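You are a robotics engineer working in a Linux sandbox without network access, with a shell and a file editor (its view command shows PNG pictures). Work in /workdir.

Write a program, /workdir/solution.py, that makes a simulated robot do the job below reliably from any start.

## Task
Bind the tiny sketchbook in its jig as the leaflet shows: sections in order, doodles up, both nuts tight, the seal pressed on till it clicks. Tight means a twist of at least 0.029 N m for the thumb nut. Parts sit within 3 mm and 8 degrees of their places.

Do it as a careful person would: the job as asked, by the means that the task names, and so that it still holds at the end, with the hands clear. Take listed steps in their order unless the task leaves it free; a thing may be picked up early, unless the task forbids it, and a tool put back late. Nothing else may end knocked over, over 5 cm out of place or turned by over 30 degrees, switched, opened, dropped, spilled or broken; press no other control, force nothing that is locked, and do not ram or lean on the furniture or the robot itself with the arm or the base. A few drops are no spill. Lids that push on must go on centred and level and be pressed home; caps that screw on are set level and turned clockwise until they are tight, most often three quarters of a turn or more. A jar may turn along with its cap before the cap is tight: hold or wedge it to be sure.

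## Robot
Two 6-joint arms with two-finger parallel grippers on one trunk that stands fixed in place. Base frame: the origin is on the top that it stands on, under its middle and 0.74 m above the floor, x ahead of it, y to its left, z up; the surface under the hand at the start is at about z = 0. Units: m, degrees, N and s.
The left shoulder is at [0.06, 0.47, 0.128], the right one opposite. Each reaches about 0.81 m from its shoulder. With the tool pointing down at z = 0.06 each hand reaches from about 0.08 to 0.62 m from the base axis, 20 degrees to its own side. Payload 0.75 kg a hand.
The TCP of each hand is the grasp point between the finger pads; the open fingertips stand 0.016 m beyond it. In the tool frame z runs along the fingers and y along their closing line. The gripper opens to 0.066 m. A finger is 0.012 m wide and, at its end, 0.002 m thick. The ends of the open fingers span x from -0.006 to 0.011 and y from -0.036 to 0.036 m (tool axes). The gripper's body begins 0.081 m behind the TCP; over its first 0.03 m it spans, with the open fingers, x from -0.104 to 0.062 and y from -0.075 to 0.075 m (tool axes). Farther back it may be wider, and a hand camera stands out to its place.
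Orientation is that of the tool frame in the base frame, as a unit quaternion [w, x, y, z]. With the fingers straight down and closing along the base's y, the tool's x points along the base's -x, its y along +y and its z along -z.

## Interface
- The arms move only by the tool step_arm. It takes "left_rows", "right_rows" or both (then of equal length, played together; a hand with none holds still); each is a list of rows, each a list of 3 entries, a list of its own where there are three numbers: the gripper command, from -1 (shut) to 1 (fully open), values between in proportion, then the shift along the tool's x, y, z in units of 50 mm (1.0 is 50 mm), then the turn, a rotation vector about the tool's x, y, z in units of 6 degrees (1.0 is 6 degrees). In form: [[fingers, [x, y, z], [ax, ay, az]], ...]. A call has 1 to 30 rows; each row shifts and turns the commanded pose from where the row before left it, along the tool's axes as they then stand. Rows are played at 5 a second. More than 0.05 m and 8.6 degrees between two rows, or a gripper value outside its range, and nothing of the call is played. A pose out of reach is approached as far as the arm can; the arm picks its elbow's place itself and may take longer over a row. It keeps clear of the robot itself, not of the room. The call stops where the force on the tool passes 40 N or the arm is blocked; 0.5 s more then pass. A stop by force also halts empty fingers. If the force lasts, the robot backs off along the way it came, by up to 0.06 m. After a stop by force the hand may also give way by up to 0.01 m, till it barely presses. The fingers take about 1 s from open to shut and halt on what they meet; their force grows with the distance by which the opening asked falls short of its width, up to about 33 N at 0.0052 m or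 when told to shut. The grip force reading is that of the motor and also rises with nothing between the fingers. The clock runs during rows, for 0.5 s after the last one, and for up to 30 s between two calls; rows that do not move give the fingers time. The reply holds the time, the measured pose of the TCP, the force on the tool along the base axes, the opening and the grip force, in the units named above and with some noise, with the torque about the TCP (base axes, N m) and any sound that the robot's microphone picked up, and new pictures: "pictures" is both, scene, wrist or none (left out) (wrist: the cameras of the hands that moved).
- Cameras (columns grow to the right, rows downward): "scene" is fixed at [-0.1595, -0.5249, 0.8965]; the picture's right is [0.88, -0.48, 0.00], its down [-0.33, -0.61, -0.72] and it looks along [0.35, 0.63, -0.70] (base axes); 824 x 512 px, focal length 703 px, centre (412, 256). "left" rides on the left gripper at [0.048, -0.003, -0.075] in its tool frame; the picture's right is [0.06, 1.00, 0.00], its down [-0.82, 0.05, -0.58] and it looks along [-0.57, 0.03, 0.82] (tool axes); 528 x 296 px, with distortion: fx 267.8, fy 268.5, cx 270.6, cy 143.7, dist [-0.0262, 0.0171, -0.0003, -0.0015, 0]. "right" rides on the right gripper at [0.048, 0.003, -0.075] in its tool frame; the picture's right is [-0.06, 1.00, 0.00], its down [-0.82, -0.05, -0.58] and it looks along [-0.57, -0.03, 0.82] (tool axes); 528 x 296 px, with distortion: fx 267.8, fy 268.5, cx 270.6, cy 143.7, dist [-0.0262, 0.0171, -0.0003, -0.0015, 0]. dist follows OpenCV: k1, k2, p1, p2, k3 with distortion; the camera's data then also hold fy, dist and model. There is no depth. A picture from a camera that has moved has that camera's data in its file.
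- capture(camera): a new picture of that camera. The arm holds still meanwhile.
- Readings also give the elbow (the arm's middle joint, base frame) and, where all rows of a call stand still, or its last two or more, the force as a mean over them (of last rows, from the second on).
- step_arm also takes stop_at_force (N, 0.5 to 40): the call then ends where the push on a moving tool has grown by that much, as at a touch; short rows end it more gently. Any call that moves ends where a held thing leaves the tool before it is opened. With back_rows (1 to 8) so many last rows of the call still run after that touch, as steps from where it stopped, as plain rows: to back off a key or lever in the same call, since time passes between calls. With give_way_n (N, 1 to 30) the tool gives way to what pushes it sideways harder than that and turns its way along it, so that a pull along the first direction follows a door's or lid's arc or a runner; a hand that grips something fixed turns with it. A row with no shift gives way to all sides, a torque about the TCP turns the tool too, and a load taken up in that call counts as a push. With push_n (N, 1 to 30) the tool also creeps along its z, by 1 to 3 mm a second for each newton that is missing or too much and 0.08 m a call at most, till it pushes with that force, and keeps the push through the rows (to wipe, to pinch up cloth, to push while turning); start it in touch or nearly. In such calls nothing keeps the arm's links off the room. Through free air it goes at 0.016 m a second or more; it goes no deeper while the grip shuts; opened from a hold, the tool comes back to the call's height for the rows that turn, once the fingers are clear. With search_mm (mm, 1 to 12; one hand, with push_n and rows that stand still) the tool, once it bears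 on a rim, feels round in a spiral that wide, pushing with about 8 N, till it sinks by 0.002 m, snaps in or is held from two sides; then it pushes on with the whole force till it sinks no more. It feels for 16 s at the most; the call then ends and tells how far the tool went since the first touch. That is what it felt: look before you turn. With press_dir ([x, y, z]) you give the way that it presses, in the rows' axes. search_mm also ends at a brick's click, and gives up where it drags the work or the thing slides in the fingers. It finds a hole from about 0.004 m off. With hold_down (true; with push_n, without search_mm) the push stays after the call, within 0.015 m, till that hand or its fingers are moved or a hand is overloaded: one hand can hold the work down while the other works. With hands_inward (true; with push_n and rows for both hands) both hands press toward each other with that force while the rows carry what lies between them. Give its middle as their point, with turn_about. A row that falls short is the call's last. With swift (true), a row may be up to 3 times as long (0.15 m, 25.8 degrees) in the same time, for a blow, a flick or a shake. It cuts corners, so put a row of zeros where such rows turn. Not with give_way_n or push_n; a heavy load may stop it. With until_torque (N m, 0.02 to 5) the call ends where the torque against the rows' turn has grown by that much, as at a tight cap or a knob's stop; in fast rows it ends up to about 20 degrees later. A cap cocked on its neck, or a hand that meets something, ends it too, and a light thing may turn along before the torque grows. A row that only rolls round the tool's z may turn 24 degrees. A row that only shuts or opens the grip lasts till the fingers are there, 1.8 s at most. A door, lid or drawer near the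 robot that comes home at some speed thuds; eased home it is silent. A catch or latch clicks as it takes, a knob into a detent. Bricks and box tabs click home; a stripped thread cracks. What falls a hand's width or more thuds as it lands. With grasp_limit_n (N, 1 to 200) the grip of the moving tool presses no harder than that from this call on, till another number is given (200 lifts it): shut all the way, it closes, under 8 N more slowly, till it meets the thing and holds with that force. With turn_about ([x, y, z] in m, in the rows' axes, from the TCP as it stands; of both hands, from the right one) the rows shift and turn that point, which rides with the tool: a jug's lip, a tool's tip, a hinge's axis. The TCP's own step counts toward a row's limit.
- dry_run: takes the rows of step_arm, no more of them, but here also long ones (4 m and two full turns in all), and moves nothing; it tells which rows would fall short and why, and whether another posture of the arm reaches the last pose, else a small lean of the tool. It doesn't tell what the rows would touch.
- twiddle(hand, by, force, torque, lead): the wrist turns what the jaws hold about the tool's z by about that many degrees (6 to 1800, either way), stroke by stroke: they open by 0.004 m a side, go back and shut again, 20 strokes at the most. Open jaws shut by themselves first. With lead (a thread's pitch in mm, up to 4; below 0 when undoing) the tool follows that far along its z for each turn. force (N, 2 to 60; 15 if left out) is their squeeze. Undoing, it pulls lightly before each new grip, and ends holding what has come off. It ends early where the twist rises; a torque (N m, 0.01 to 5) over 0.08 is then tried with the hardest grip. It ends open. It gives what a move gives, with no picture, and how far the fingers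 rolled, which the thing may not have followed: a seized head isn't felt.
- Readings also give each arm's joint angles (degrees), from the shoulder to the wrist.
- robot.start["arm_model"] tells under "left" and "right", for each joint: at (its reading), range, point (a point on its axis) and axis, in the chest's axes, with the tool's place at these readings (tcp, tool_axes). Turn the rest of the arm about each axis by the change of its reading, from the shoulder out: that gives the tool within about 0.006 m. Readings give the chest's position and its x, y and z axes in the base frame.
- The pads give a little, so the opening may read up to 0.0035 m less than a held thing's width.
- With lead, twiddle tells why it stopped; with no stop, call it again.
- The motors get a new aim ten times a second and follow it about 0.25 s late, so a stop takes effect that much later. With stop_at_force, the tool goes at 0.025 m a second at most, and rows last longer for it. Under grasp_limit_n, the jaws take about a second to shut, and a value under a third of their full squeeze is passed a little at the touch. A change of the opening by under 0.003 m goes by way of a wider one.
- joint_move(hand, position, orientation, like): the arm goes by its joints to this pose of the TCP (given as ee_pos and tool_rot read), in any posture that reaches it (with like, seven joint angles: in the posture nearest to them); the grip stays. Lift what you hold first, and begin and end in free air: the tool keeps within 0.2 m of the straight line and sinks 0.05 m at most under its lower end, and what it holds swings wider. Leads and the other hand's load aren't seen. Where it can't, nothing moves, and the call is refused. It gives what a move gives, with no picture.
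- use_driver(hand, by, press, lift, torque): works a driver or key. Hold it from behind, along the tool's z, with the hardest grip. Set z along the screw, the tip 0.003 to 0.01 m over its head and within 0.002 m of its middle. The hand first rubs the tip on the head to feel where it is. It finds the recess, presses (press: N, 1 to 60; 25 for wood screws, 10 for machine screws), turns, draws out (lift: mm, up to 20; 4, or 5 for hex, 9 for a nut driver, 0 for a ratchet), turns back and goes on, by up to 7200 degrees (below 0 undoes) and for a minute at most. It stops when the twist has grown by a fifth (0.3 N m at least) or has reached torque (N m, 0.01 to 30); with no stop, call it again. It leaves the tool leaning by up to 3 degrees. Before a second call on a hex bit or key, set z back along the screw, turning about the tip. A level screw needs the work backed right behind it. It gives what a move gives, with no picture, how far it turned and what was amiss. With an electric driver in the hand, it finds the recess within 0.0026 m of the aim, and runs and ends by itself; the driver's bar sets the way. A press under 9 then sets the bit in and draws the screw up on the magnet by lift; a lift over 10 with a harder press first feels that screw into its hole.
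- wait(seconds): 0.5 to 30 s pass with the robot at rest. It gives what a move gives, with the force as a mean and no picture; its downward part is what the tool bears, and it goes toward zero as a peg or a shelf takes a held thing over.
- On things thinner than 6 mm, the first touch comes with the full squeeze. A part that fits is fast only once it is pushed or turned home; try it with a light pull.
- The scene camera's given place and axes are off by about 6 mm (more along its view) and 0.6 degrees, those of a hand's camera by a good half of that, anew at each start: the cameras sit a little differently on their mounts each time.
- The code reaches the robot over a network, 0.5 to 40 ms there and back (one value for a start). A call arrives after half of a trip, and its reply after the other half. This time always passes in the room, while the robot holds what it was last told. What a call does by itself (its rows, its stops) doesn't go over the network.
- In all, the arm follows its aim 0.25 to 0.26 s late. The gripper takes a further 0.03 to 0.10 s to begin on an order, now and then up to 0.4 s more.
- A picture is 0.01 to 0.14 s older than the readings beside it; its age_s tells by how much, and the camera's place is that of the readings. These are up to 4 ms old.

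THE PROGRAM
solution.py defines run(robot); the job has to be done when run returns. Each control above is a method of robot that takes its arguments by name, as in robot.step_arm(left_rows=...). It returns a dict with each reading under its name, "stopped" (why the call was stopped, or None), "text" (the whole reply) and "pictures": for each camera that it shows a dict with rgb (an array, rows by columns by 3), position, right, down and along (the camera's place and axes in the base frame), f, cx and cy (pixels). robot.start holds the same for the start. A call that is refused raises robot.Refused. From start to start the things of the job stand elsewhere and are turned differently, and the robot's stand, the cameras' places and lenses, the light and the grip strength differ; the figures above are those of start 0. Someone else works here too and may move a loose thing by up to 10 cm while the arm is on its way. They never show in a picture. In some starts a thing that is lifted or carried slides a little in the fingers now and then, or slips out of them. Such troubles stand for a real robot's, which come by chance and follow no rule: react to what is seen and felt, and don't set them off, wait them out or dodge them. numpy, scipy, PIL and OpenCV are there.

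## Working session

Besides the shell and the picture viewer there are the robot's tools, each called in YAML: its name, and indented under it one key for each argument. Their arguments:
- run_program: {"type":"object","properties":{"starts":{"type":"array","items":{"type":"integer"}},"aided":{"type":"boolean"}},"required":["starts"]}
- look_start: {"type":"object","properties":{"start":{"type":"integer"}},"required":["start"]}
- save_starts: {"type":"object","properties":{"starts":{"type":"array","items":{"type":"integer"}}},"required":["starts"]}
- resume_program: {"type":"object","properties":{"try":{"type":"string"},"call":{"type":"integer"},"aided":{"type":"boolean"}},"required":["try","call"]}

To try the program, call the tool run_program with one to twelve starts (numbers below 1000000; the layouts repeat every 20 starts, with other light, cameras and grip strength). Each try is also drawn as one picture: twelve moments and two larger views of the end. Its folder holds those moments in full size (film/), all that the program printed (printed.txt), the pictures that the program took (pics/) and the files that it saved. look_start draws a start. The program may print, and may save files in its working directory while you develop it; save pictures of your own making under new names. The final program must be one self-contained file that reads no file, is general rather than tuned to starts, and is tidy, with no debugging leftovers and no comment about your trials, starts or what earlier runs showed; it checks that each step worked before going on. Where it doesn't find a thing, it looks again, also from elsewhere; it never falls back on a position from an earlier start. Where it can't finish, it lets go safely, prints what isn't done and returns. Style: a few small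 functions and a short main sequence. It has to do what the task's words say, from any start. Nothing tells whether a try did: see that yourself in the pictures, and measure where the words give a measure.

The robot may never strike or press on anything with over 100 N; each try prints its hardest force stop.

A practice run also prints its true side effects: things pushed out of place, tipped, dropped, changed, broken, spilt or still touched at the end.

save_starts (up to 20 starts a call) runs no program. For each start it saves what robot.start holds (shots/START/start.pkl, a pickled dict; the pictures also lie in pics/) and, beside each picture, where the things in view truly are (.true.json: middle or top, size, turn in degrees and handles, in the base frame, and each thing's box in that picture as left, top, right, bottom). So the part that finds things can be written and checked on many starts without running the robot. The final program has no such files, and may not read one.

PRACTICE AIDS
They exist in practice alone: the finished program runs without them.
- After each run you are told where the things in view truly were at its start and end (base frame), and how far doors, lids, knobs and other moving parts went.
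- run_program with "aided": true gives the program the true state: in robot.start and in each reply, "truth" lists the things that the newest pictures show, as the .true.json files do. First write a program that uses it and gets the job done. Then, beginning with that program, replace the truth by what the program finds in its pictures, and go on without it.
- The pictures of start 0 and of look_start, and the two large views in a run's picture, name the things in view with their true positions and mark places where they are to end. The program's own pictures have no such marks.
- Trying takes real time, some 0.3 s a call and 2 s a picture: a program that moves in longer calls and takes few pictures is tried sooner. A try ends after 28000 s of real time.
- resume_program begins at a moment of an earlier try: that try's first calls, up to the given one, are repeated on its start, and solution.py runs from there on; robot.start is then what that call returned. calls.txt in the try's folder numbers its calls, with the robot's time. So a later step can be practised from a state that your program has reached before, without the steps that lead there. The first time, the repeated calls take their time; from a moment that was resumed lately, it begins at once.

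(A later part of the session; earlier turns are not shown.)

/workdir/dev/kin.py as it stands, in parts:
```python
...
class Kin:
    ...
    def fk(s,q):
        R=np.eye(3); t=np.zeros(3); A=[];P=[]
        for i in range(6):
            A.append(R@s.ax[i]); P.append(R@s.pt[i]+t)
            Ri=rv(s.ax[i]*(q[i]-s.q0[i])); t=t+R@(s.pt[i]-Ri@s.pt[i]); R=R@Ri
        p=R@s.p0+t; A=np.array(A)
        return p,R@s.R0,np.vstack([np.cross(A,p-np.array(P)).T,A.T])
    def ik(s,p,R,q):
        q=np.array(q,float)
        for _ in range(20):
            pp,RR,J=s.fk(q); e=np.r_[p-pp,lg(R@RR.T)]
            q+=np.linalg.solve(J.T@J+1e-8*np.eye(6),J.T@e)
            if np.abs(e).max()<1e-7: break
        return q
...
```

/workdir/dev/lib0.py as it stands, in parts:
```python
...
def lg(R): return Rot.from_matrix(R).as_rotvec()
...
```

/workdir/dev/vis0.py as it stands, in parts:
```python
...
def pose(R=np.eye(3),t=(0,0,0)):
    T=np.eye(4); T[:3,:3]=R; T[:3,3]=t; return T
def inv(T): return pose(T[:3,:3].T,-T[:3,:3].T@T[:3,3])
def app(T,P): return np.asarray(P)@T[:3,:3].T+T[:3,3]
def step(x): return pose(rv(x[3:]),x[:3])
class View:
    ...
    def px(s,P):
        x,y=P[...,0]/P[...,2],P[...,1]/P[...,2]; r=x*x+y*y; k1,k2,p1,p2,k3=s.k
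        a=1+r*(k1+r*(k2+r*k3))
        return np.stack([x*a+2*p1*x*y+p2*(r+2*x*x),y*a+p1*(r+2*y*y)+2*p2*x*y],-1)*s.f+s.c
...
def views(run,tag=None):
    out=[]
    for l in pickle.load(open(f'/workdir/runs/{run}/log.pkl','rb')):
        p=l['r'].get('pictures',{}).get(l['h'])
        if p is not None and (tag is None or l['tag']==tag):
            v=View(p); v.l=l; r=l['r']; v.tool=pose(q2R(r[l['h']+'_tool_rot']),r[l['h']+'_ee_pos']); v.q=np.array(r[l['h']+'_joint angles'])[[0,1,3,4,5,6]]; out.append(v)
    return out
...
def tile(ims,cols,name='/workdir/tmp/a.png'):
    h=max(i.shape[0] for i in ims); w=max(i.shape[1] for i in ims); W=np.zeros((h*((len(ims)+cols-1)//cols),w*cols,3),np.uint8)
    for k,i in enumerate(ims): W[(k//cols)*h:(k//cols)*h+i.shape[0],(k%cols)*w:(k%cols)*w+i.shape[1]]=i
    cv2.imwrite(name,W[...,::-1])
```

View /workdir/tmp/a.png

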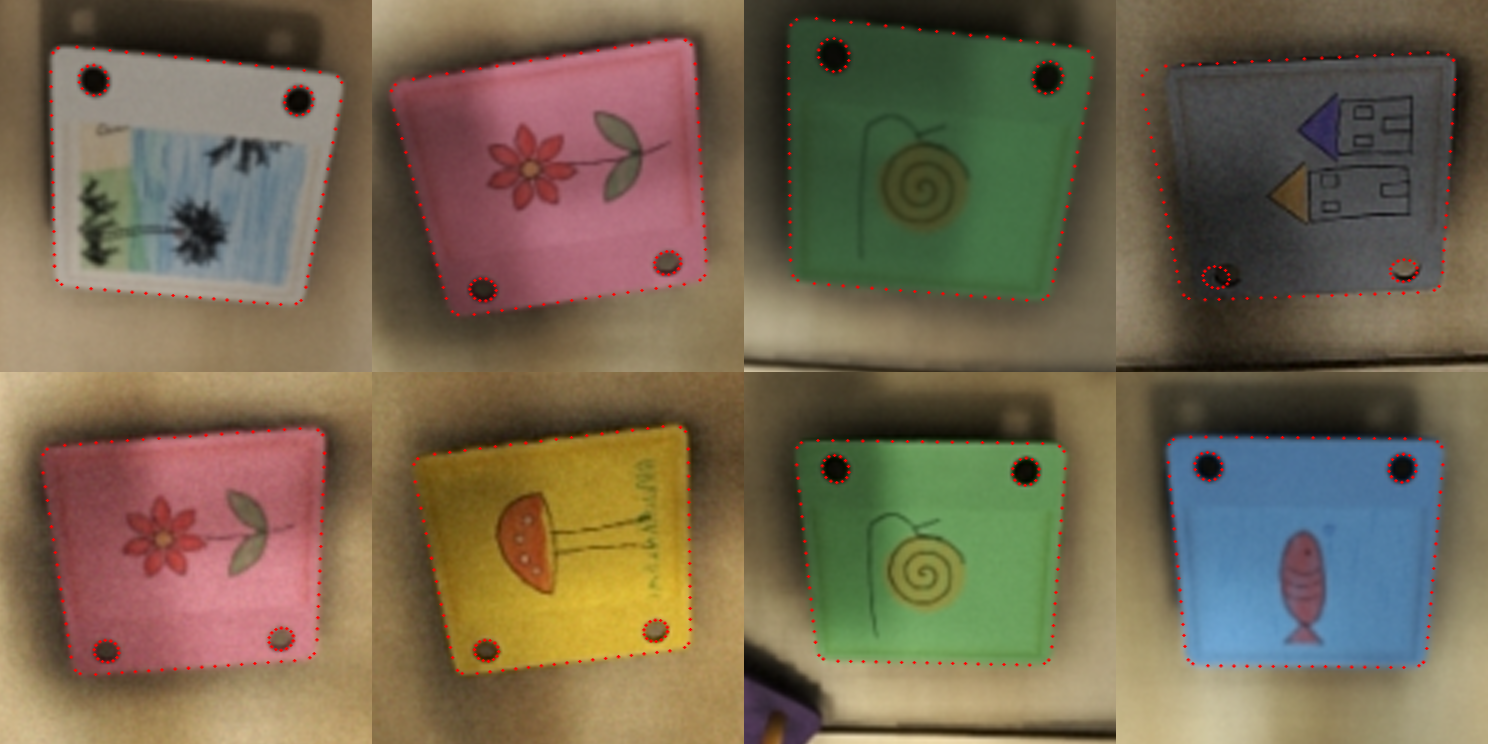

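```bash
cd /workdir/dev; cat > col1.py <<'E'
from vis0 import *
import json
from PIL import Image
# scene + wrist start pictures montage
ims=[]
for s in range(20):
    st=pickle.load(open(f'../shots/{s}/start.pkl','rb'))
    ims.append(cv2.resize(st['pictures']['left']['rgb'],None,fx=.7,fy=.7,interpolation=cv2.INTER_AREA))
tile(ims,4)
ims=[]
for s in range(20):
    st=pickle.load(open(f'../shots/{s}/start.pkl','rb'))
    ims.append(cv2.resize(st['pictures']['scene']['rgb'][100:,250:750],None,fx=.75,fy=.75,interpolation=cv2.INTER_AREA))
tile(ims,5,'/workdir/tmp/b.png')
E
python col1.py
```

```text
(no output)
```

View /workdir/tmp/a.png

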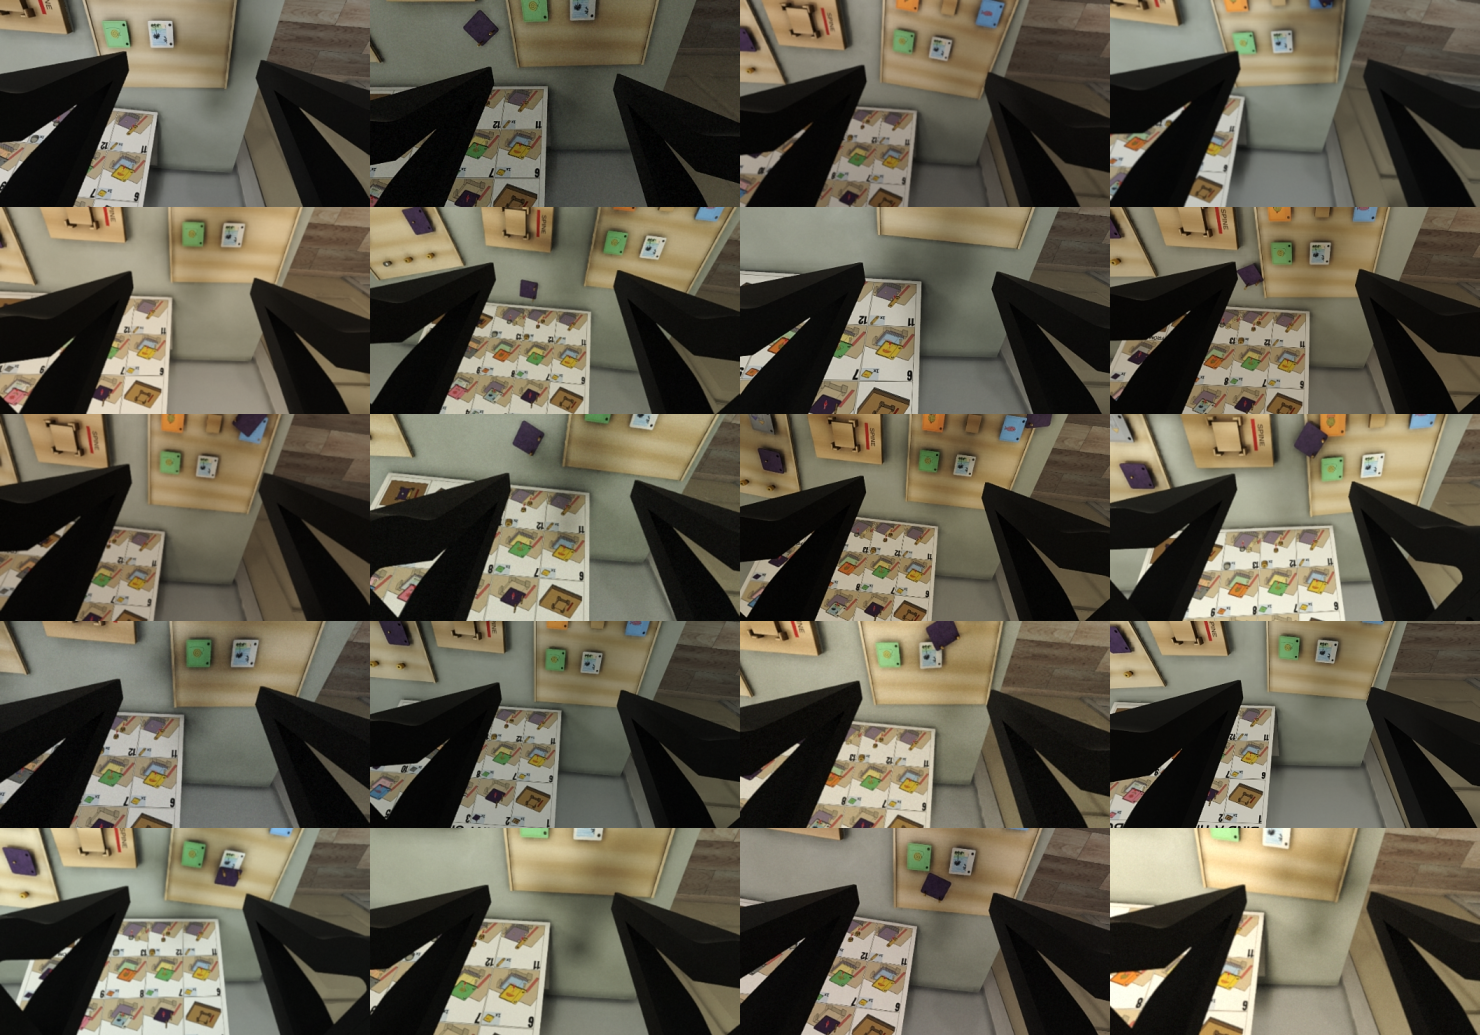

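View /workdir/tmp/b.png

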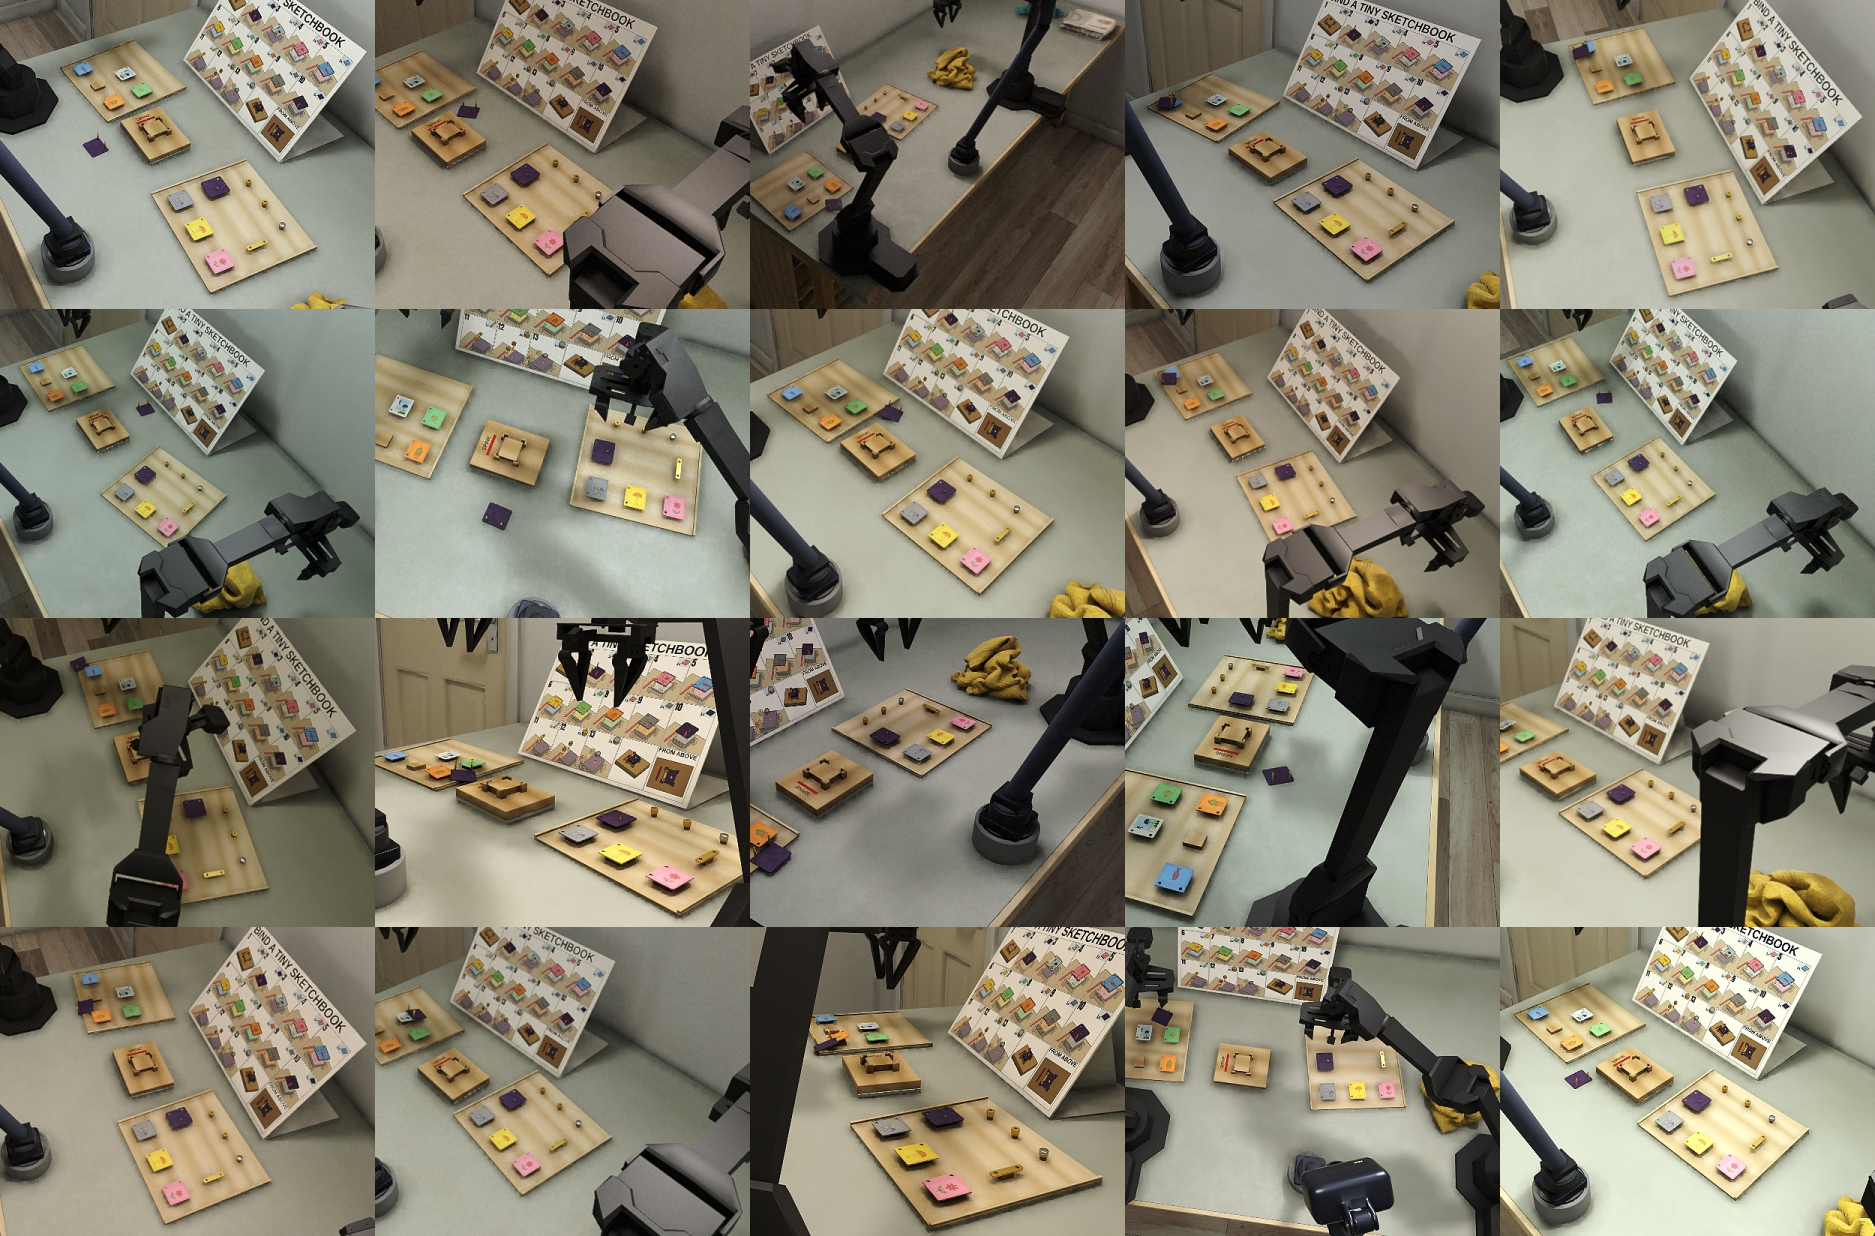

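```bash
cd /workdir/dev; python - <<'E'
from vis0 import *
from kin import *
from scipy.optimize import least_squares
st=pickle.load(open('../shots/0/start.pkl','rb'))
for k,v in st['arm_model']['left'].items(): print(k,np.round(v,4).tolist())
V=views('004_start0','jig')+views('003_start0','jig'); Ts=pickle.load(open('../tmp/Ts.pkl','rb'))
K=Kin(st,'left'); M=inv(V[0].tool)@V[0].T
J=pose(t=(0.31,0.2,0))
def res(x,use):
    o=[]
    for v,T in zip(V,Ts):
        q=K.ik(v.tool[:3,3],v.tool[:3,:3],np.radians(v.q)); p,R,Jc=K.fk(q)
        sag=-Jc[2]*np.r_[0,x[12],x[13],0,x[14],0]*use
        p,R,_=K.fk(q+x[:6]+sag); D=inv(J@pose(t=(0,0,x[15])))@pose(R,p)@step(x[6:12])@M@T
        c=app(D,[0,0,.03])-[0,0,.03]
        o.append(np.r_[c*1e3,np.degrees(lg(D[:3,:3]))])
    return np.array(o)
for use in(0,1):
    r=least_squares(lambda x:np.r_[(res(x,use)*[1,1,1,3,3,3]).ravel(),x[:6]*5,x[6:9]*50,x[9:12]*50,x[12:15]*2,x[15]*100],np.zeros(16),x_scale=.01)
    print(np.degrees(r.x[:6]),r.x[6:9]*1e3,np.degrees(r.x[9:12]),r.x[12:]); e=res(r.x,use); print(e.std(0))
for v,a in zip(V,e): print(v.q,np.round(v.tool[:3,3],3),np.round(a,2))
E
```

```text
at [-3.32, -19.42, 0.0, 100.92, -0.07, 99.32, -3.38]
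range [[-175.0, 175.0], [-104.0, 70.0], [0.0, 0.0], [2.0, 178.0], [-175.0, 175.0], [-105.0, 126.0], [-175.0, 175.0]]
point [[0.06, 0.47, -0.048], [0.06, 0.47, 0.0], [0.06, 0.47, 0.0], [0.0165, 0.4675, 0.3028], [0.214, 0.4789, 0.3323], [0.3127, 0.4847, 0.3471], [0.3112, 0.4847, 0.2424]]
axis [[0.0, 0.0, -1.0], [-0.0579, 0.9983, 0.0], [0.0, 0.0, 0.0], [-0.0579, 0.9983, 0.0], [-0.9873, -0.0573, -0.1479], [-0.0581, 0.9983, 0.0013], [0.0143, -0.0004, 0.9999]]Traceback (most recent call last):
  File "<stdin>", line 5, in <module>
    return _wrapfunc(a, 'round', decimals=decimals, out=out)
    return _wrapit(obj, method, *args, **kwds)
    result = getattr(arr, method)(*args, **kwds)
numpy._core._exceptions._UFuncOutputCastingError: Cannot cast ufunc 'multiply' output from dtype('float64') to dtype('bool') with casting rule 'same_kind'
```

```bash
cd /workdir/dev; cat > cal1.py <<'E'
from vis0 import *
from kin import *
from scipy.optimize import least_squares
st=pickle.load(open('../shots/0/start.pkl','rb'))
print({k:v for k,v in st['arm_model']['left'].items() if k not in('point','axis','at','range')})
V=views('004_start0','jig')+views('003_start0','jig'); Ts=pickle.load(open('../tmp/Ts.pkl','rb'))
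K=Kin(st,'left'); M=inv(V[0].tool)@V[0].T
J=pose(t=(0.31,0.2,0))
Q=[K.ik(v.tool[:3,3],v.tool[:3,:3],np.radians(v.q)) for v in V]
def res(x,use):
    o=[]
    for q,T in zip(Q,Ts):
        p,R,Jc=K.fk(q)
        sag=-Jc[2]*np.r_[0,x[12],x[13],0,x[14],0]*use
        p,R,_=K.fk(q+x[:6]+sag); D=inv(J@pose(t=(0,0,x[15])))@pose(R,p)@step(x[6:12])@M@T
        c=app(D,[0,0,.03])-[0,0,.03]
        o.append(np.r_[c*1e3,np.degrees(lg(D[:3,:3]))])
    return np.array(o)
for use in(0,1):
    r=least_squares(lambda x:np.r_[(res(x,use)*[1,1,1,3,3,3]).ravel(),x[:6]*5,x[6:9]*50,x[9:12]*50,x[12:15]*2,x[15]*100],np.zeros(16),x_scale=.01)
    print(np.degrees(r.x[:6]),r.x[6:9]*1e3,np.degrees(r.x[9:12]),r.x[12:]); e=res(r.x,use); print(e.std(0))
for v,a in zip(V,e): print(v.q,np.round(v.tool[:3,3],3),np.round(a,2))
E
python cal1.py
```

```text
{'slides': [False, False, False, False, False, False, False], 'tcp': [0.3099, 0.4848, 0.1474], 'tool_axes': [[-0.9999, 0.0, 0.0136], [0.0, 1.0, 0.0004], [-0.0136, 0.0004, -0.9999]]}
[-0.8125  0.6672  1.2051  0.8147 -1.4057  0.2219] [-5.0641 -1.4983  7.4632] [ 0.3732  0.5168 -0.0025] [ 0.      0.      0.     -0.0116]
[1.219  1.1532 1.6243 1.5289 0.9658 0.7888]
[-0.8301  1.4544 -0.5052  0.8519 -2.1598  0.1819] [-5.0631 -1.4623 12.3165] [ 0.3573  0.4925 -0.0021] [-0.0174  0.1352 -0.0011 -0.0206]
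[1.0387 1.0018 1.7228 1.4728 1.008  0.735 ]
[ 45.    7.3 112.2  -0.6  61.5 -44.7] [0.312 0.22  0.07 ] [-0.36  0.03 -0.11  0.38 -0.29 -0.04]
[ 44.    2.4 110.1  -0.6  69.1 -45.8] [0.309 0.233 0.111] [ 0.4   0.28 -1.02  0.58 -0.11 -0.06]
[ 30.4  -0.7 128.8  30.7  43.3 -81.3] [0.312 0.241 0.061] [-0.53 -0.83 -0.13 -4.39  0.7  -0.09]
[ 47.7  -7.1 134.6  -2.1  32.9   4.1] [0.283 0.231 0.062] [-1.02 -0.71  2.15  0.1   0.16 -0.6 ]
[ 64.9   0.5 128.4 -33.1  45.6  87. ] [0.27  0.205 0.058] [-2.57  1.95  3.03  3.6   1.68  2.84]
[ 51.    2.7 112.3  -0.8  65.1  50.9] [0.279 0.203 0.098] [ 0.58 -0.89 -0.01 -0.52 -0.11  0.02]
[ 63.5  13.9 107.  -20.6  67.6 117.9] [0.28  0.174 0.063] [-1.46 -2.57  4.99  1.82  2.6   0.41]
[ 49.5  11.4 105.2  -1.1  65.  139.7] [0.31  0.183 0.077] [-0.02  0.04 -0.45 -0.41 -1.31 -0.06]
[ 39.1   2.9 120.4  20.3  46.8 115.8] [0.311 0.201 0.07 ] [-1.01  0.7  -0.66  0.37 -1.43  0.88]
[38.8 20.1 96.4 15.2 83.7 35. ] [0.309 0.203 0.074] [-1.37 -0.39 -0.43 -0.17 -1.05  0.67]
[ 54.5  23.1  94.5 -14.3  84.8 -31.2] [0.312 0.201 0.062] [ 1.61  1.34  0.4  -0.4  -0.23 -0.53]
[ 42.9   8.7 108.3  -1.1  63.9 -91.5] [0.332 0.221 0.08 ] [-0.26 -0.07 -0.91  0.73 -0.54 -0.05]
[  45.     9.8  105.9   -0.7   64.5 -134.2] [0.33  0.203 0.083] [ 0.17  0.17 -1.56  0.61 -1.23 -0.11]
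[ 47.3   3.4 101.5  -1.   75.5  47.4] [0.31  0.203 0.147] [ 1.84 -1.81 -2.59 -0.61 -0.33 -0.1 ]
[ 47.3   6.3 106.8  -0.7  66.6 -42.2] [0.312 0.2   0.102] [ 0.52 -0.04 -1.35  0.51 -0.09 -0.08]
[ 47.3   8.4 109.2  -0.7  62.2 -42.3] [0.312 0.2   0.078] [ 0.22 -0.03 -0.77  0.6  -0.27  0.05]
[ 47.3   8.6 109.3  -0.7  62.   47.3] [0.312 0.2   0.075] [ 0.07  0.3  -0.35 -0.64 -0.27 -0.16]
[ 47.2   8.7 109.4  -0.6  62.  137.2] [0.312 0.201 0.075] [-0.06  0.19 -0.43 -0.3  -1.32 -0.14]
```

```bash
cd /workdir/dev; python ba2.py | tail -19
```

```text
[ 25.3473  39.3261  45.529   22.426   19.565   12.5096 -70.1211  70.1044   0.6502] 0.10921148283145224
[ 45.    7.3 112.2  -0.6  61.5 -44.7] cam [-0.6 -2.3  4.8] [-0.03 -0.4  -2.06] tool(base) [-1.4 -0.9 -5.3] [-0.11  1.48  1.48] 150 0.12
[ 44.    2.4 110.1  -0.6  69.1 -45.8] cam [-0.9 -2.8  5.2] [-0.21 -0.48 -1.9 ] tool(base) [-1.7 -1.  -5.6] [-0.29  1.44  1.32] 169 0.09
[ 30.4  -0.7 128.8  30.7  43.3 -81.3] cam [-4.  11.5  3.5] [ 5.35  2.06 -1.4 ] tool(base) [-0.9 -4.1  1.4] [5.38 0.39 2.4 ] 115 0.21
[ 47.7  -7.1 134.6  -2.1  32.9   4.1] cam [ 1.2 -0.8  5.3] [ 1.23  1.05 -1.87] tool(base) [ 3.7  0.1 -5.2] [0.15 1.55 1.92] 145 0.06
[ 64.9   0.5 128.4 -33.1  45.6  87. ] cam [11.7 -0.5 12.7] [ 0.75 -3.95 -2.02] tool(base) [ 9.8  5.9 -7.6] [-3.74  0.52 -2.44] 105 0.48
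[ 51.    2.7 112.3  -0.8  65.1  50.9] cam [0.7 3.1 7.7] [ 1.63  0.91 -0.93] tool(base) [ 4.8  2.4 -5.8] [0.11 1.63 1.3 ] 156 0.1
[ 63.5  13.9 107.  -20.6  67.6 117.9] cam [ 5.1  2.4 17.5] [ 1.16 -1.36 -2.38] tool(base) [ 7.7 12.8 -9.3] [-2.69 -1.27  0.21] 124 0.37
[ 49.5  11.4 105.2  -1.1  65.  139.7] cam [-6.3  4.1  9.7] [ 0.14  2.23 -0.02] tool(base) [ 2.4  9.  -5.4] [-0.24  1.76  1.36] 147 0.11
[ 39.1   2.9 120.4  20.3  46.8 115.8] cam [-7.3  5.2  7.7] [ 0.55  2.2  -0.71] tool(base) [ 3.6  6.5 -6.1] [-0.6   1.88  1.32] 146 0.1
[38.8 20.1 96.4 15.2 83.7 35. ] cam [-0.1  6.2  5.3] [ 2.05 -0.11 -1.3 ] tool(base) [ 4.  -0.  -4.5] [-0.47  1.98  1.33] 150 0.1
[ 54.5  23.1  94.5 -14.3  84.8 -31.2] cam [ 0.1 -2.2  6.3] [ 0.36 -1.02 -1.74] tool(base) [-1.5  1.7 -6.6] [0.25 1.3  1.57] 144 0.14
[ 42.9   8.7 108.3  -1.1  63.9 -91.5] cam [-4.6 -4.   4.9] [-1.24  0.17 -1.68] tool(base) [-4.   2.2 -5.2] [-0.38  1.41  1.5 ] 151 0.09
[  45.     9.8  105.9   -0.7   64.5 -134.2] cam [-7.6 -2.5  6.5] [-1.6   1.16 -0.99] tool(base) [-4.1  5.6 -5.3] [-0.5   1.55  1.49] 141 0.12
[ 47.3   3.4 101.5  -1.   75.5  47.4] cam [0.  4.4 7. ] [ 1.95  0.89 -0.84] tool(base) [ 5.   1.7 -4.7] [0.13 1.94 1.23] 140 0.09
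[ 47.3   6.3 106.8  -0.7  66.6 -42.2] cam [-0.5 -2.3  4.8] [ 0.   -0.41 -1.92] tool(base) [-1.1 -0.9 -5.3] [-0.1   1.43  1.34] 107 0.11
[ 47.3   8.4 109.2  -0.7  62.2 -42.3] cam [-0.4 -2.6  4.5] [-0.02 -0.45 -1.98] tool(base) [-1.1 -0.5 -5.1] [-0.13  1.5   1.37] 101 0.09
[ 47.3   8.6 109.3  -0.7  62.   47.3] cam [0.3 3.6 7.9] [ 1.72  1.06 -1.1 ] tool(base) [ 5.2  2.2 -5.7] [0.12 1.72 1.52] 139 0.1
[ 47.2   8.7 109.4  -0.6  62.  137.2] cam [-6.7  4.3  9.5] [ 0.3  2.4 -0.1] tool(base) [ 2.6  8.7 -5.4] [-0.41  1.87  1.47] 142 0.11
```

View /workdir/tmp/a.png

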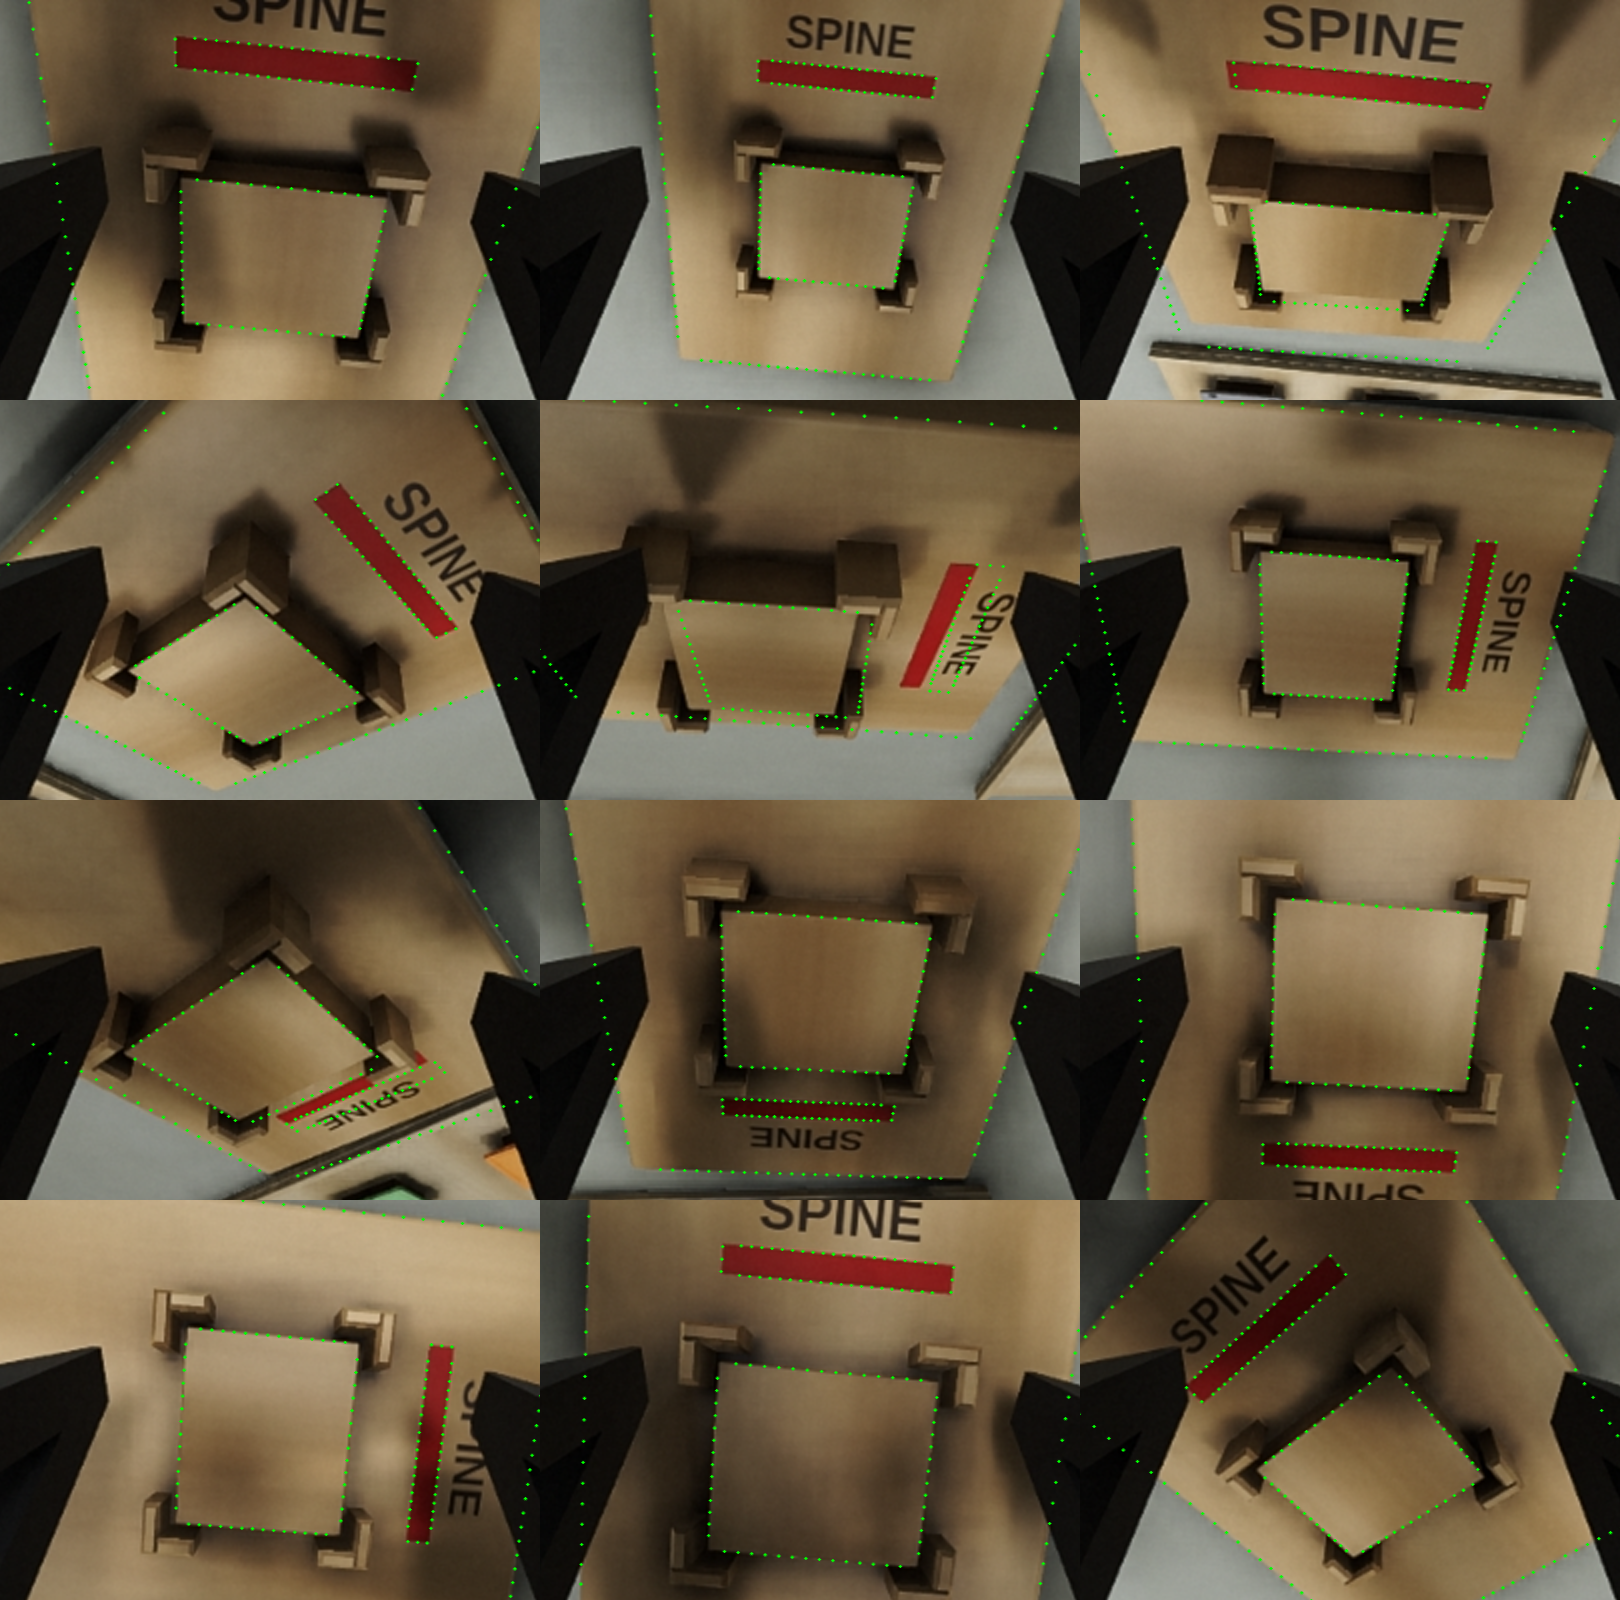

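```bash
cd /workdir/dev; sed -i 's/^K=Kin/V,Ts=zip(*[(v,T) for i,(v,T) in enumerate(zip(V,Ts)) if i not in(2,4,6)])\nK=Kin/; s/x\[15\]\*100\]/x[15]*1000]/' cal1.py; python cal1.py
```

```text
{'slides': [False, False, False, False, False, False, False], 'tcp': [0.3099, 0.4848, 0.1474], 'tool_axes': [[-0.9999, 0.0, 0.0136], [0.0, 1.0, 0.0004], [-0.0136, 0.0004, -0.9999]]}
[-1.1789  0.3513 -0.0231  1.4559  0.6995 -0.3076] [-4.627  -1.8216  2.7999] [-0.2379  0.0748  0.0032] [0.     0.     0.     0.0004]
[0.1517 0.2814 0.3625 0.0981 0.1348 0.0852]
[-1.1802  1.0814 -0.3342  1.4561  0.6826 -0.3093] [-4.6573 -1.8325  3.0115] [-0.236   0.0652  0.0032] [-0.0349  0.0208 -0.0104  0.0001]
[0.1545 0.2085 0.2586 0.1097 0.1322 0.0861]
[ 45.    7.3 112.2  -0.6  61.5 -44.7] [0.312 0.22  0.07 ] [-0.24  0.02 -0.   -0.   -0.08  0.1 ]
[ 44.    2.4 110.1  -0.6  69.1 -45.8] [0.309 0.233 0.111] [-0.24  0.25 -0.03  0.09  0.06  0.01]
[ 47.7  -7.1 134.6  -2.1  32.9   4.1] [0.283 0.231 0.062] [ 0.02 -0.33  0.31  0.23 -0.14 -0.1 ]
[ 51.    2.7 112.3  -0.8  65.1  50.9] [0.279 0.203 0.098] [-0.05 -0.44  0.13  0.12  0.22  0.12]
[ 49.5  11.4 105.2  -1.1  65.  139.7] [0.31  0.183 0.077] [-0.16 -0.1   0.45  0.05  0.06  0.09]
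[ 39.1   2.9 120.4  20.3  46.8 115.8] [0.311 0.201 0.07 ] [-0.16 -0.11  0.06  0.02 -0.22  0.06]
[38.8 20.1 96.4 15.2 83.7 35. ] [0.309 0.203 0.074] [ 0.2   0.27  0.12 -0.03 -0.22 -0.12]
[ 54.5  23.1  94.5 -14.3  84.8 -31.2] [0.312 0.201 0.062] [ 0.09  0.17 -0.05 -0.18  0.2  -0.  ]
[ 42.9   8.7 108.3  -1.1  63.9 -91.5] [0.332 0.221 0.08 ] [-0.22 -0.19  0.24 -0.03  0.09  0.09]
[  45.     9.8  105.9   -0.7   64.5 -134.2] [0.33  0.203 0.083] [ 0.07  0.02 -0.12 -0.05 -0.09  0.01]
[ 47.3   3.4 101.5  -1.   75.5  47.4] [0.31  0.203 0.147] [ 0.07 -0.21 -0.72 -0.14 -0.05 -0.1 ]
[ 47.3   6.3 106.8  -0.7  66.6 -42.2] [0.312 0.2   0.102] [ 0.15  0.07 -0.18  0.04  0.03  0.01]
[ 47.3   8.4 109.2  -0.7  62.2 -42.3] [0.312 0.2   0.078] [ 0.25  0.02 -0.19  0.19 -0.12  0.19]
[ 47.3   8.6 109.3  -0.7  62.   47.3] [0.312 0.2   0.075] [-0.01  0.27  0.09 -0.03  0.07 -0.04]
[ 47.2   8.7 109.4  -0.6  62.  137.2] [0.312 0.201 0.075] [-0.06 -0.01  0.03  0.12  0.05 -0.02]
```

```bash
cd /workdir/dev; cat e5.py; python - <<'E'
from vis0 import *
from kin import *
st=pickle.load(open('../shots/1/start.pkl','rb')); K=Kin(st,'left')
for run in('006_start1','007_start1'):
    L=pickle.load(open(f'../runs/{run}/log.pkl','rb'))
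    print(len(L),L[5].keys() if isinstance(L[5],dict) else L[5]); 
    l=L[5]
    if 'r' in l: print(l['r']['text'])
E
```

```text
import time
def run(robot):
    h='left'; K=Kin(robot.start,h); st=dict(p=np.array(robot.start[h+'_ee_pos']),R=q2R(robot.start[h+'_tool_rot']))
    rng=np.random.default_rng(0); t0=time.time()
    def read(r):
        q=np.radians(r[h+'_joint angles'])[IDX]
        return K.ik(np.array(r[h+'_ee_pos']),q2R(r[h+'_tool_rot']),q)
    def play(qs,tag,des=None):
        rows=[]; p,R=st['p'],st['R']
        for q in qs:
            p2,R2,_=K.fk(q); rows.append([1,(R.T@(p2-p)/0.05).tolist(),(np.degrees(lg(R.T@R2))/6).tolist()]); p,R=p2,R2
        r=robot.step_arm(left_rows=rows); st.update(p=p,R=R)
        LOG.append(dict(tag=tag,des=des,qc=np.array(qs),q=read(r),t=r['time'],p=r[h+'_ee_pos'],rot=r[h+'_tool_rot'],qr=r[h+'_joint angles'],F=r[h+'_wrist_force'],M=r[h+'_wrist_torque']))
        return LOG[-1]['q']
    qs=read(robot.start); q0=K.ik(np.array([0.31,0.15,0.15]),ori(-90),np.radians([52,10,95,0,70,-38]))
    play(list(np.linspace(qs,q0,21)[1:]),'mv')
    D=np.radians(1); Lp=[];Lm=[]
    for i in range(4):
        for s,L in((1,Lp),(-1,Lm)):
            c=q0+s*D*(2+0.1*i); a=LOG[-1]['qc'][-1]
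            L.append(c-play(list(np.linspace(a,c,5)[1:]),'big'))
    Lp,Lm=np.mean(Lp,0),np.mean(Lm,0); C=(Lp+Lm)/2; W=(Lp-Lm)/2; print(np.degrees(Lp),np.degrees(Lm))
    e=np.array([1,1,1,0,0,0.])
    q=play([q0+C+W,q0+C+W,q0+C],'mv')
    for a in (1.0,1.2,1.4,1.7,2.0,2.5):
        for s in (1,1,1,-1,-1,-1):
            q=play([q+C+e*s*a*W,q+C],'pulse%.1f'%a)
    for i in range(16):
        des=q0+e*rng.uniform(-.3,.3,6)*D; des[3:]=q[3:]
        q=play([des+C-e*(W+D*.8)]*2+[des+C+e*(W-D*.4),des+C+e*W,des+C+e*W,des+C],'runup',des)
    for i in range(16):
        des=q0+e*rng.uniform(-.3,.3,6)*D; des[3:]=q[3:]
        q=play([des+C+e*W*a*(-1)**k for k,a in enumerate(np.linspace(3,1,12))]+[des+C],'dither',des)
    for i in range(30):
        des=q+e*rng.uniform(-.3,.3,6)*D
        q=play([des+C+e*W*np.sign(des-q)]*2+[des+C],'direct',des)
    print(time.time()-t0)
    save()
206 dict_keys(['tag', 'qc', 'q', 't', 'p', 'rot', 'qr', 'F', 'M'])
108 dict_keys(['tag', 'des', 'qc', 'q', 't', 'p', 'rot', 'qr', 'F', 'M'])
```

```bash
cd /workdir/dev; python - <<'E'
from vis0 import *
from kin import *
st=pickle.load(open('../shots/1/start.pkl','rb')); K=Kin(st,'left')
import itertools
W=np.full((2*330,6*310,3),255,np.uint8)
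for k,run in enumerate(('006_start1','007_start1')):
    L=pickle.load(open(f'../runs/{run}/log.pkl','rb'))
    lag=np.degrees([l['qc'][-1]-l['q'] for l in L]); tau=np.array([K.fk(l['q'])[2].T@np.r_[l['F'],l['M']] for l in L])
    for j in range(6):
        a=np.polyfit(tau[:,j],lag[:,j],1); print(run,j,a,'sd lag',lag[:,j].std().round(3),'res',(lag[:,j]-np.polyval(a,tau[:,j])).std().round(3),'tau range',tau[:,j].min().round(2),tau[:,j].max().round(2))
        x=(tau[:,j]-tau[:,j].min())/np.ptp(tau[:,j]); y=(lag[:,j]-lag[:,j].min())/np.ptp(lag[:,j])
        for u,v in zip(x,y): cv2.circle(W,(int(j*310+10+u*280),int(k*330+310-v*300)),2,(0,0,0),-1)
cv2.imwrite('../tmp/a.png',W)
E
```

```text
006_start1 0 [-0.0852  0.0895] sd lag 0.092 res 0.09 tau range -0.68 0.45
006_start1 1 [-0.0768 -0.586 ] sd lag 0.177 res 0.169 tau range -2.54 1.98
006_start1 2 [-0.066  -0.1427] sd lag 0.177 res 0.154 tau range -2.63 3.22
006_start1 3 [-0.2115 -0.0036] sd lag 0.114 res 0.111 tau range -0.32 0.38
006_start1 4 [-0.1078 -0.0517] sd lag 0.179 res 0.165 tau range -1.19 2.12
006_start1 5 [-2.1665  0.0565] sd lag 0.179 res 0.161 tau range -0.11 0.09
007_start1 0 [-0.0418 -0.1316] sd lag 0.113 res 0.112 tau range -0.62 0.73
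007_start1 1 [-0.2294 -0.3317] sd lag 0.279 res 0.216 tau range -1.61 2.75
007_start1 2 [-0.0673 -0.054 ] sd lag 0.222 res 0.198 tau range -3.67 3.03
007_start1 3 [-0.0736  0.4437] sd lag 0.089 res 0.088 tau range -0.41 0.45
007_start1 4 [-0.032  -0.0873] sd lag 0.149 res 0.147 tau range -2.34 1.16
007_start1 5 [-0.8369 -0.3321] sd lag 0.131 res 0.129 tau range -0.07 0.09
```

```bash
cd /workdir/dev; cat > lay.py <<'E'
import json,glob,numpy as np
names=set()
for s in range(20):
    T={}
    for f in glob.glob(f'../shots/{s}/pics/*.true.json'):
        for t in json.load(open(f))['things']:
            names.add(t['name']); T[(t['name'],tuple(t.get('centre',[0])))]=t
    T=list(T.values()); g=lambda n:[t for t in T if t['name']==n]
    out=f'{s:2d} '
    for t in T:
        if 'leaflet' in t['name']: out+=f"leaf {t['centre']} {t['size']} {t['yaw']} "
    for t in g('binding parts board'):
        if t['centre'][1]<0.1:
            a=np.radians(t['yaw']); R=np.array([[np.cos(a),-np.sin(a)],[np.sin(a),np.cos(a)]])
            C=np.array([[x,y] for x in(-.125,.125) for y in(-.12,.12)])@R.T+t['centre'][:2]; C=C[np.argsort(C[:,0])[:2]]
            out+=f"Rb near {np.round(C,3).tolist()} "
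    out+='jig'+str([t['centre'][:2] for t in g('binding jig')])+' nuts'+str([t['centre'][:2] for t in g('thumb nut')])+' bc'+str([(t['centre'],t['yaw'],t['tilt']) for t in g('back cover')])
    print(out)
print(names)
E
python lay.py; grep -h leaflet ../runs/005*/printed.txt
```

```text
 0 jig[[0.31, 0.2]] nuts[[0.413, -0.021], [0.409, -0.08]] bc[([0.174, 0.239, 0.013], -176.0, 0)]
 1 jig[[0.31, 0.15]] nuts[[0.436, -0.067], [0.436, -0.127]] bc[([0.412, 0.209, 0.013], -142.0, 0)]
 2 Rb near [[0.233, 0.038], [0.241, -0.212]] jig[[0.31, 0.15]] nuts[[0.436, -0.02]] bc[([0.203, 0.403, 0.017], -41.0, 8)]
 3 jig[[0.31, 0.15]] nuts[[0.42, -0.041], [0.416, -0.101]] bc[([0.266, 0.486, 0.03], 136.0, 0)]
 4 jig[[0.31, 0.15]] nuts[[0.44, -0.065], [0.437, -0.125]] bc[([0.225, 0.497, 0.027], -94.0, 20)]
 5 jig[[0.31, 0.2]] nuts[[0.406, -0.008], [0.423, -0.066]] bc[([0.474, 0.218, 0.013], -96.0, 0)]
 6 Rb near [[0.248, 0.003], [0.269, -0.246]] jig[[0.31, 0.15]] nuts[[0.454, -0.043], [0.459, -0.103]] bc[([0.177, 0.131, 0.013], -3.0, 0)]
 7 jig[[0.31, 0.2]] nuts[[0.409, 0.009], [0.414, -0.051]] bc[([0.428, 0.284, 0.018], -151.0, 13)]
 8 jig[[0.31, 0.15]] nuts[[0.434, -0.057], [0.427, -0.116]] bc[([0.237, 0.484, 0.028], 61.0, 28)]
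 9 jig[[0.26, 0.2]] nuts[[0.401, 0.002], [0.405, -0.058]] bc[([0.377, 0.292, 0.013], -116.0, 0)]
10 Rb near [[0.235, -0.212], [0.265, 0.036]] jig[[0.31, 0.15]] nuts[[0.458, -0.054], [0.451, -0.113]] bc[([0.232, 0.517, 0.023], 104.0, 9)]
11 Rb near [[0.245, -0.285], [0.253, -0.035]] jig[[0.31, 0.1]] nuts[[0.453, -0.106], [0.451, -0.166]] bc[([0.323, 0.235, 0.024], -121.0, 11)]
12 Rb near [[0.2, -0.038], [0.2, -0.288]] jig[[0.31, 0.1]] nuts[[0.402, -0.103], [0.402, -0.163]] bc[([0.24, 0.279, 0.019], -171.0, 0)]
13 leaf [0.604, 0.098, 0.133] [0.42, 0.193, 0.265] -88.0 Rb near [[0.217, -0.011], [0.221, -0.261]] jig[[0.31, 0.1]] nuts[[0.42, -0.072], [0.421, -0.132]] bc[([0.204, 0.151, 0.013], -56.0, 0)]
14 jig[[0.31, 0.15]] nuts[[0.432, -0.021], [0.432, -0.081]] bc[([0.308, 0.446, 0.025], -147.0, 14)]
15 jig[[0.31, 0.15]] nuts[[0.413, -0.023], [0.417, -0.083]] bc[([0.232, 0.405, 0.022], -16.0, 17)]
16 jig[[0.31, 0.15]] nuts[[0.432, -0.026], [0.426, -0.086]] bc[([0.383, 0.408, 0.025], -8.0, 15)]
17 Rb near [[0.223, -0.062], [0.262, -0.309]] jig[[0.31, 0.1]] nuts[[0.432, -0.095], [0.442, -0.154]] bc[([0.234, 0.262, 0.026], -92.0, 20)]
18 leaf [0.569, 0.206, 0.133] [0.42, 0.193, 0.265] -91.0 Rb near [[0.166, 0.005], [0.21, -0.241]] jig[[0.26, 0.2]] nuts[[0.377, -0.024], [0.387, -0.083]] bc[([0.378, 0.444, 0.019], 164.0, 0)]
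19 jig[[0.31, 0.15]] nuts[[0.422, -0.016], [0.424, -0.076]] bc[([0.214, 0.231, 0.013], 87.0, 0)]
{'yellow t-shirt', 'binding leaflet', 'binding parts board', 'binding jig', 'front cover', 'spine strip', 'thumb nut', 'round seal', 'page section', 'back cover'}
{'name': 'binding leaflet', 'centre': [0.623, 0.168, 0.133], 'size': [0.42, 0.193, 0.265], 'yaw': -89.0, 'tilt': 0, 'foot_top_z': [0.0, 0.265]}
```

```bash
cd /workdir/dev; cat > t2.py <<'E'
from vis0 import *
ims=[]
for tag in('back cover','front cover','spine strip','thumb nut','round seal'):
    for s in(2,3,11,16):
        V=views(f'005_start{s}',tag)
        if not V: ims.append(np.zeros((10,10,3),np.uint8)); continue
        v=V[-1]; c=v.px(app(inv(v.T),v.l['t']['centre'])); r=50 if 'nut' in tag or 'seal' in tag else 75
        c=np.clip(c,r,[528-r,296-r]).astype(int)
        im=v.img[c[1]-r:c[1]+r,c[0]-r:c[0]+r]; im=(255*(im/255)**0.7).astype(np.uint8)
        ims.append(cv2.resize(im,(390,390),interpolation=cv2.INTER_CUBIC))
tile(ims,4)
E
python t2.py
```

```text
(no output)
```

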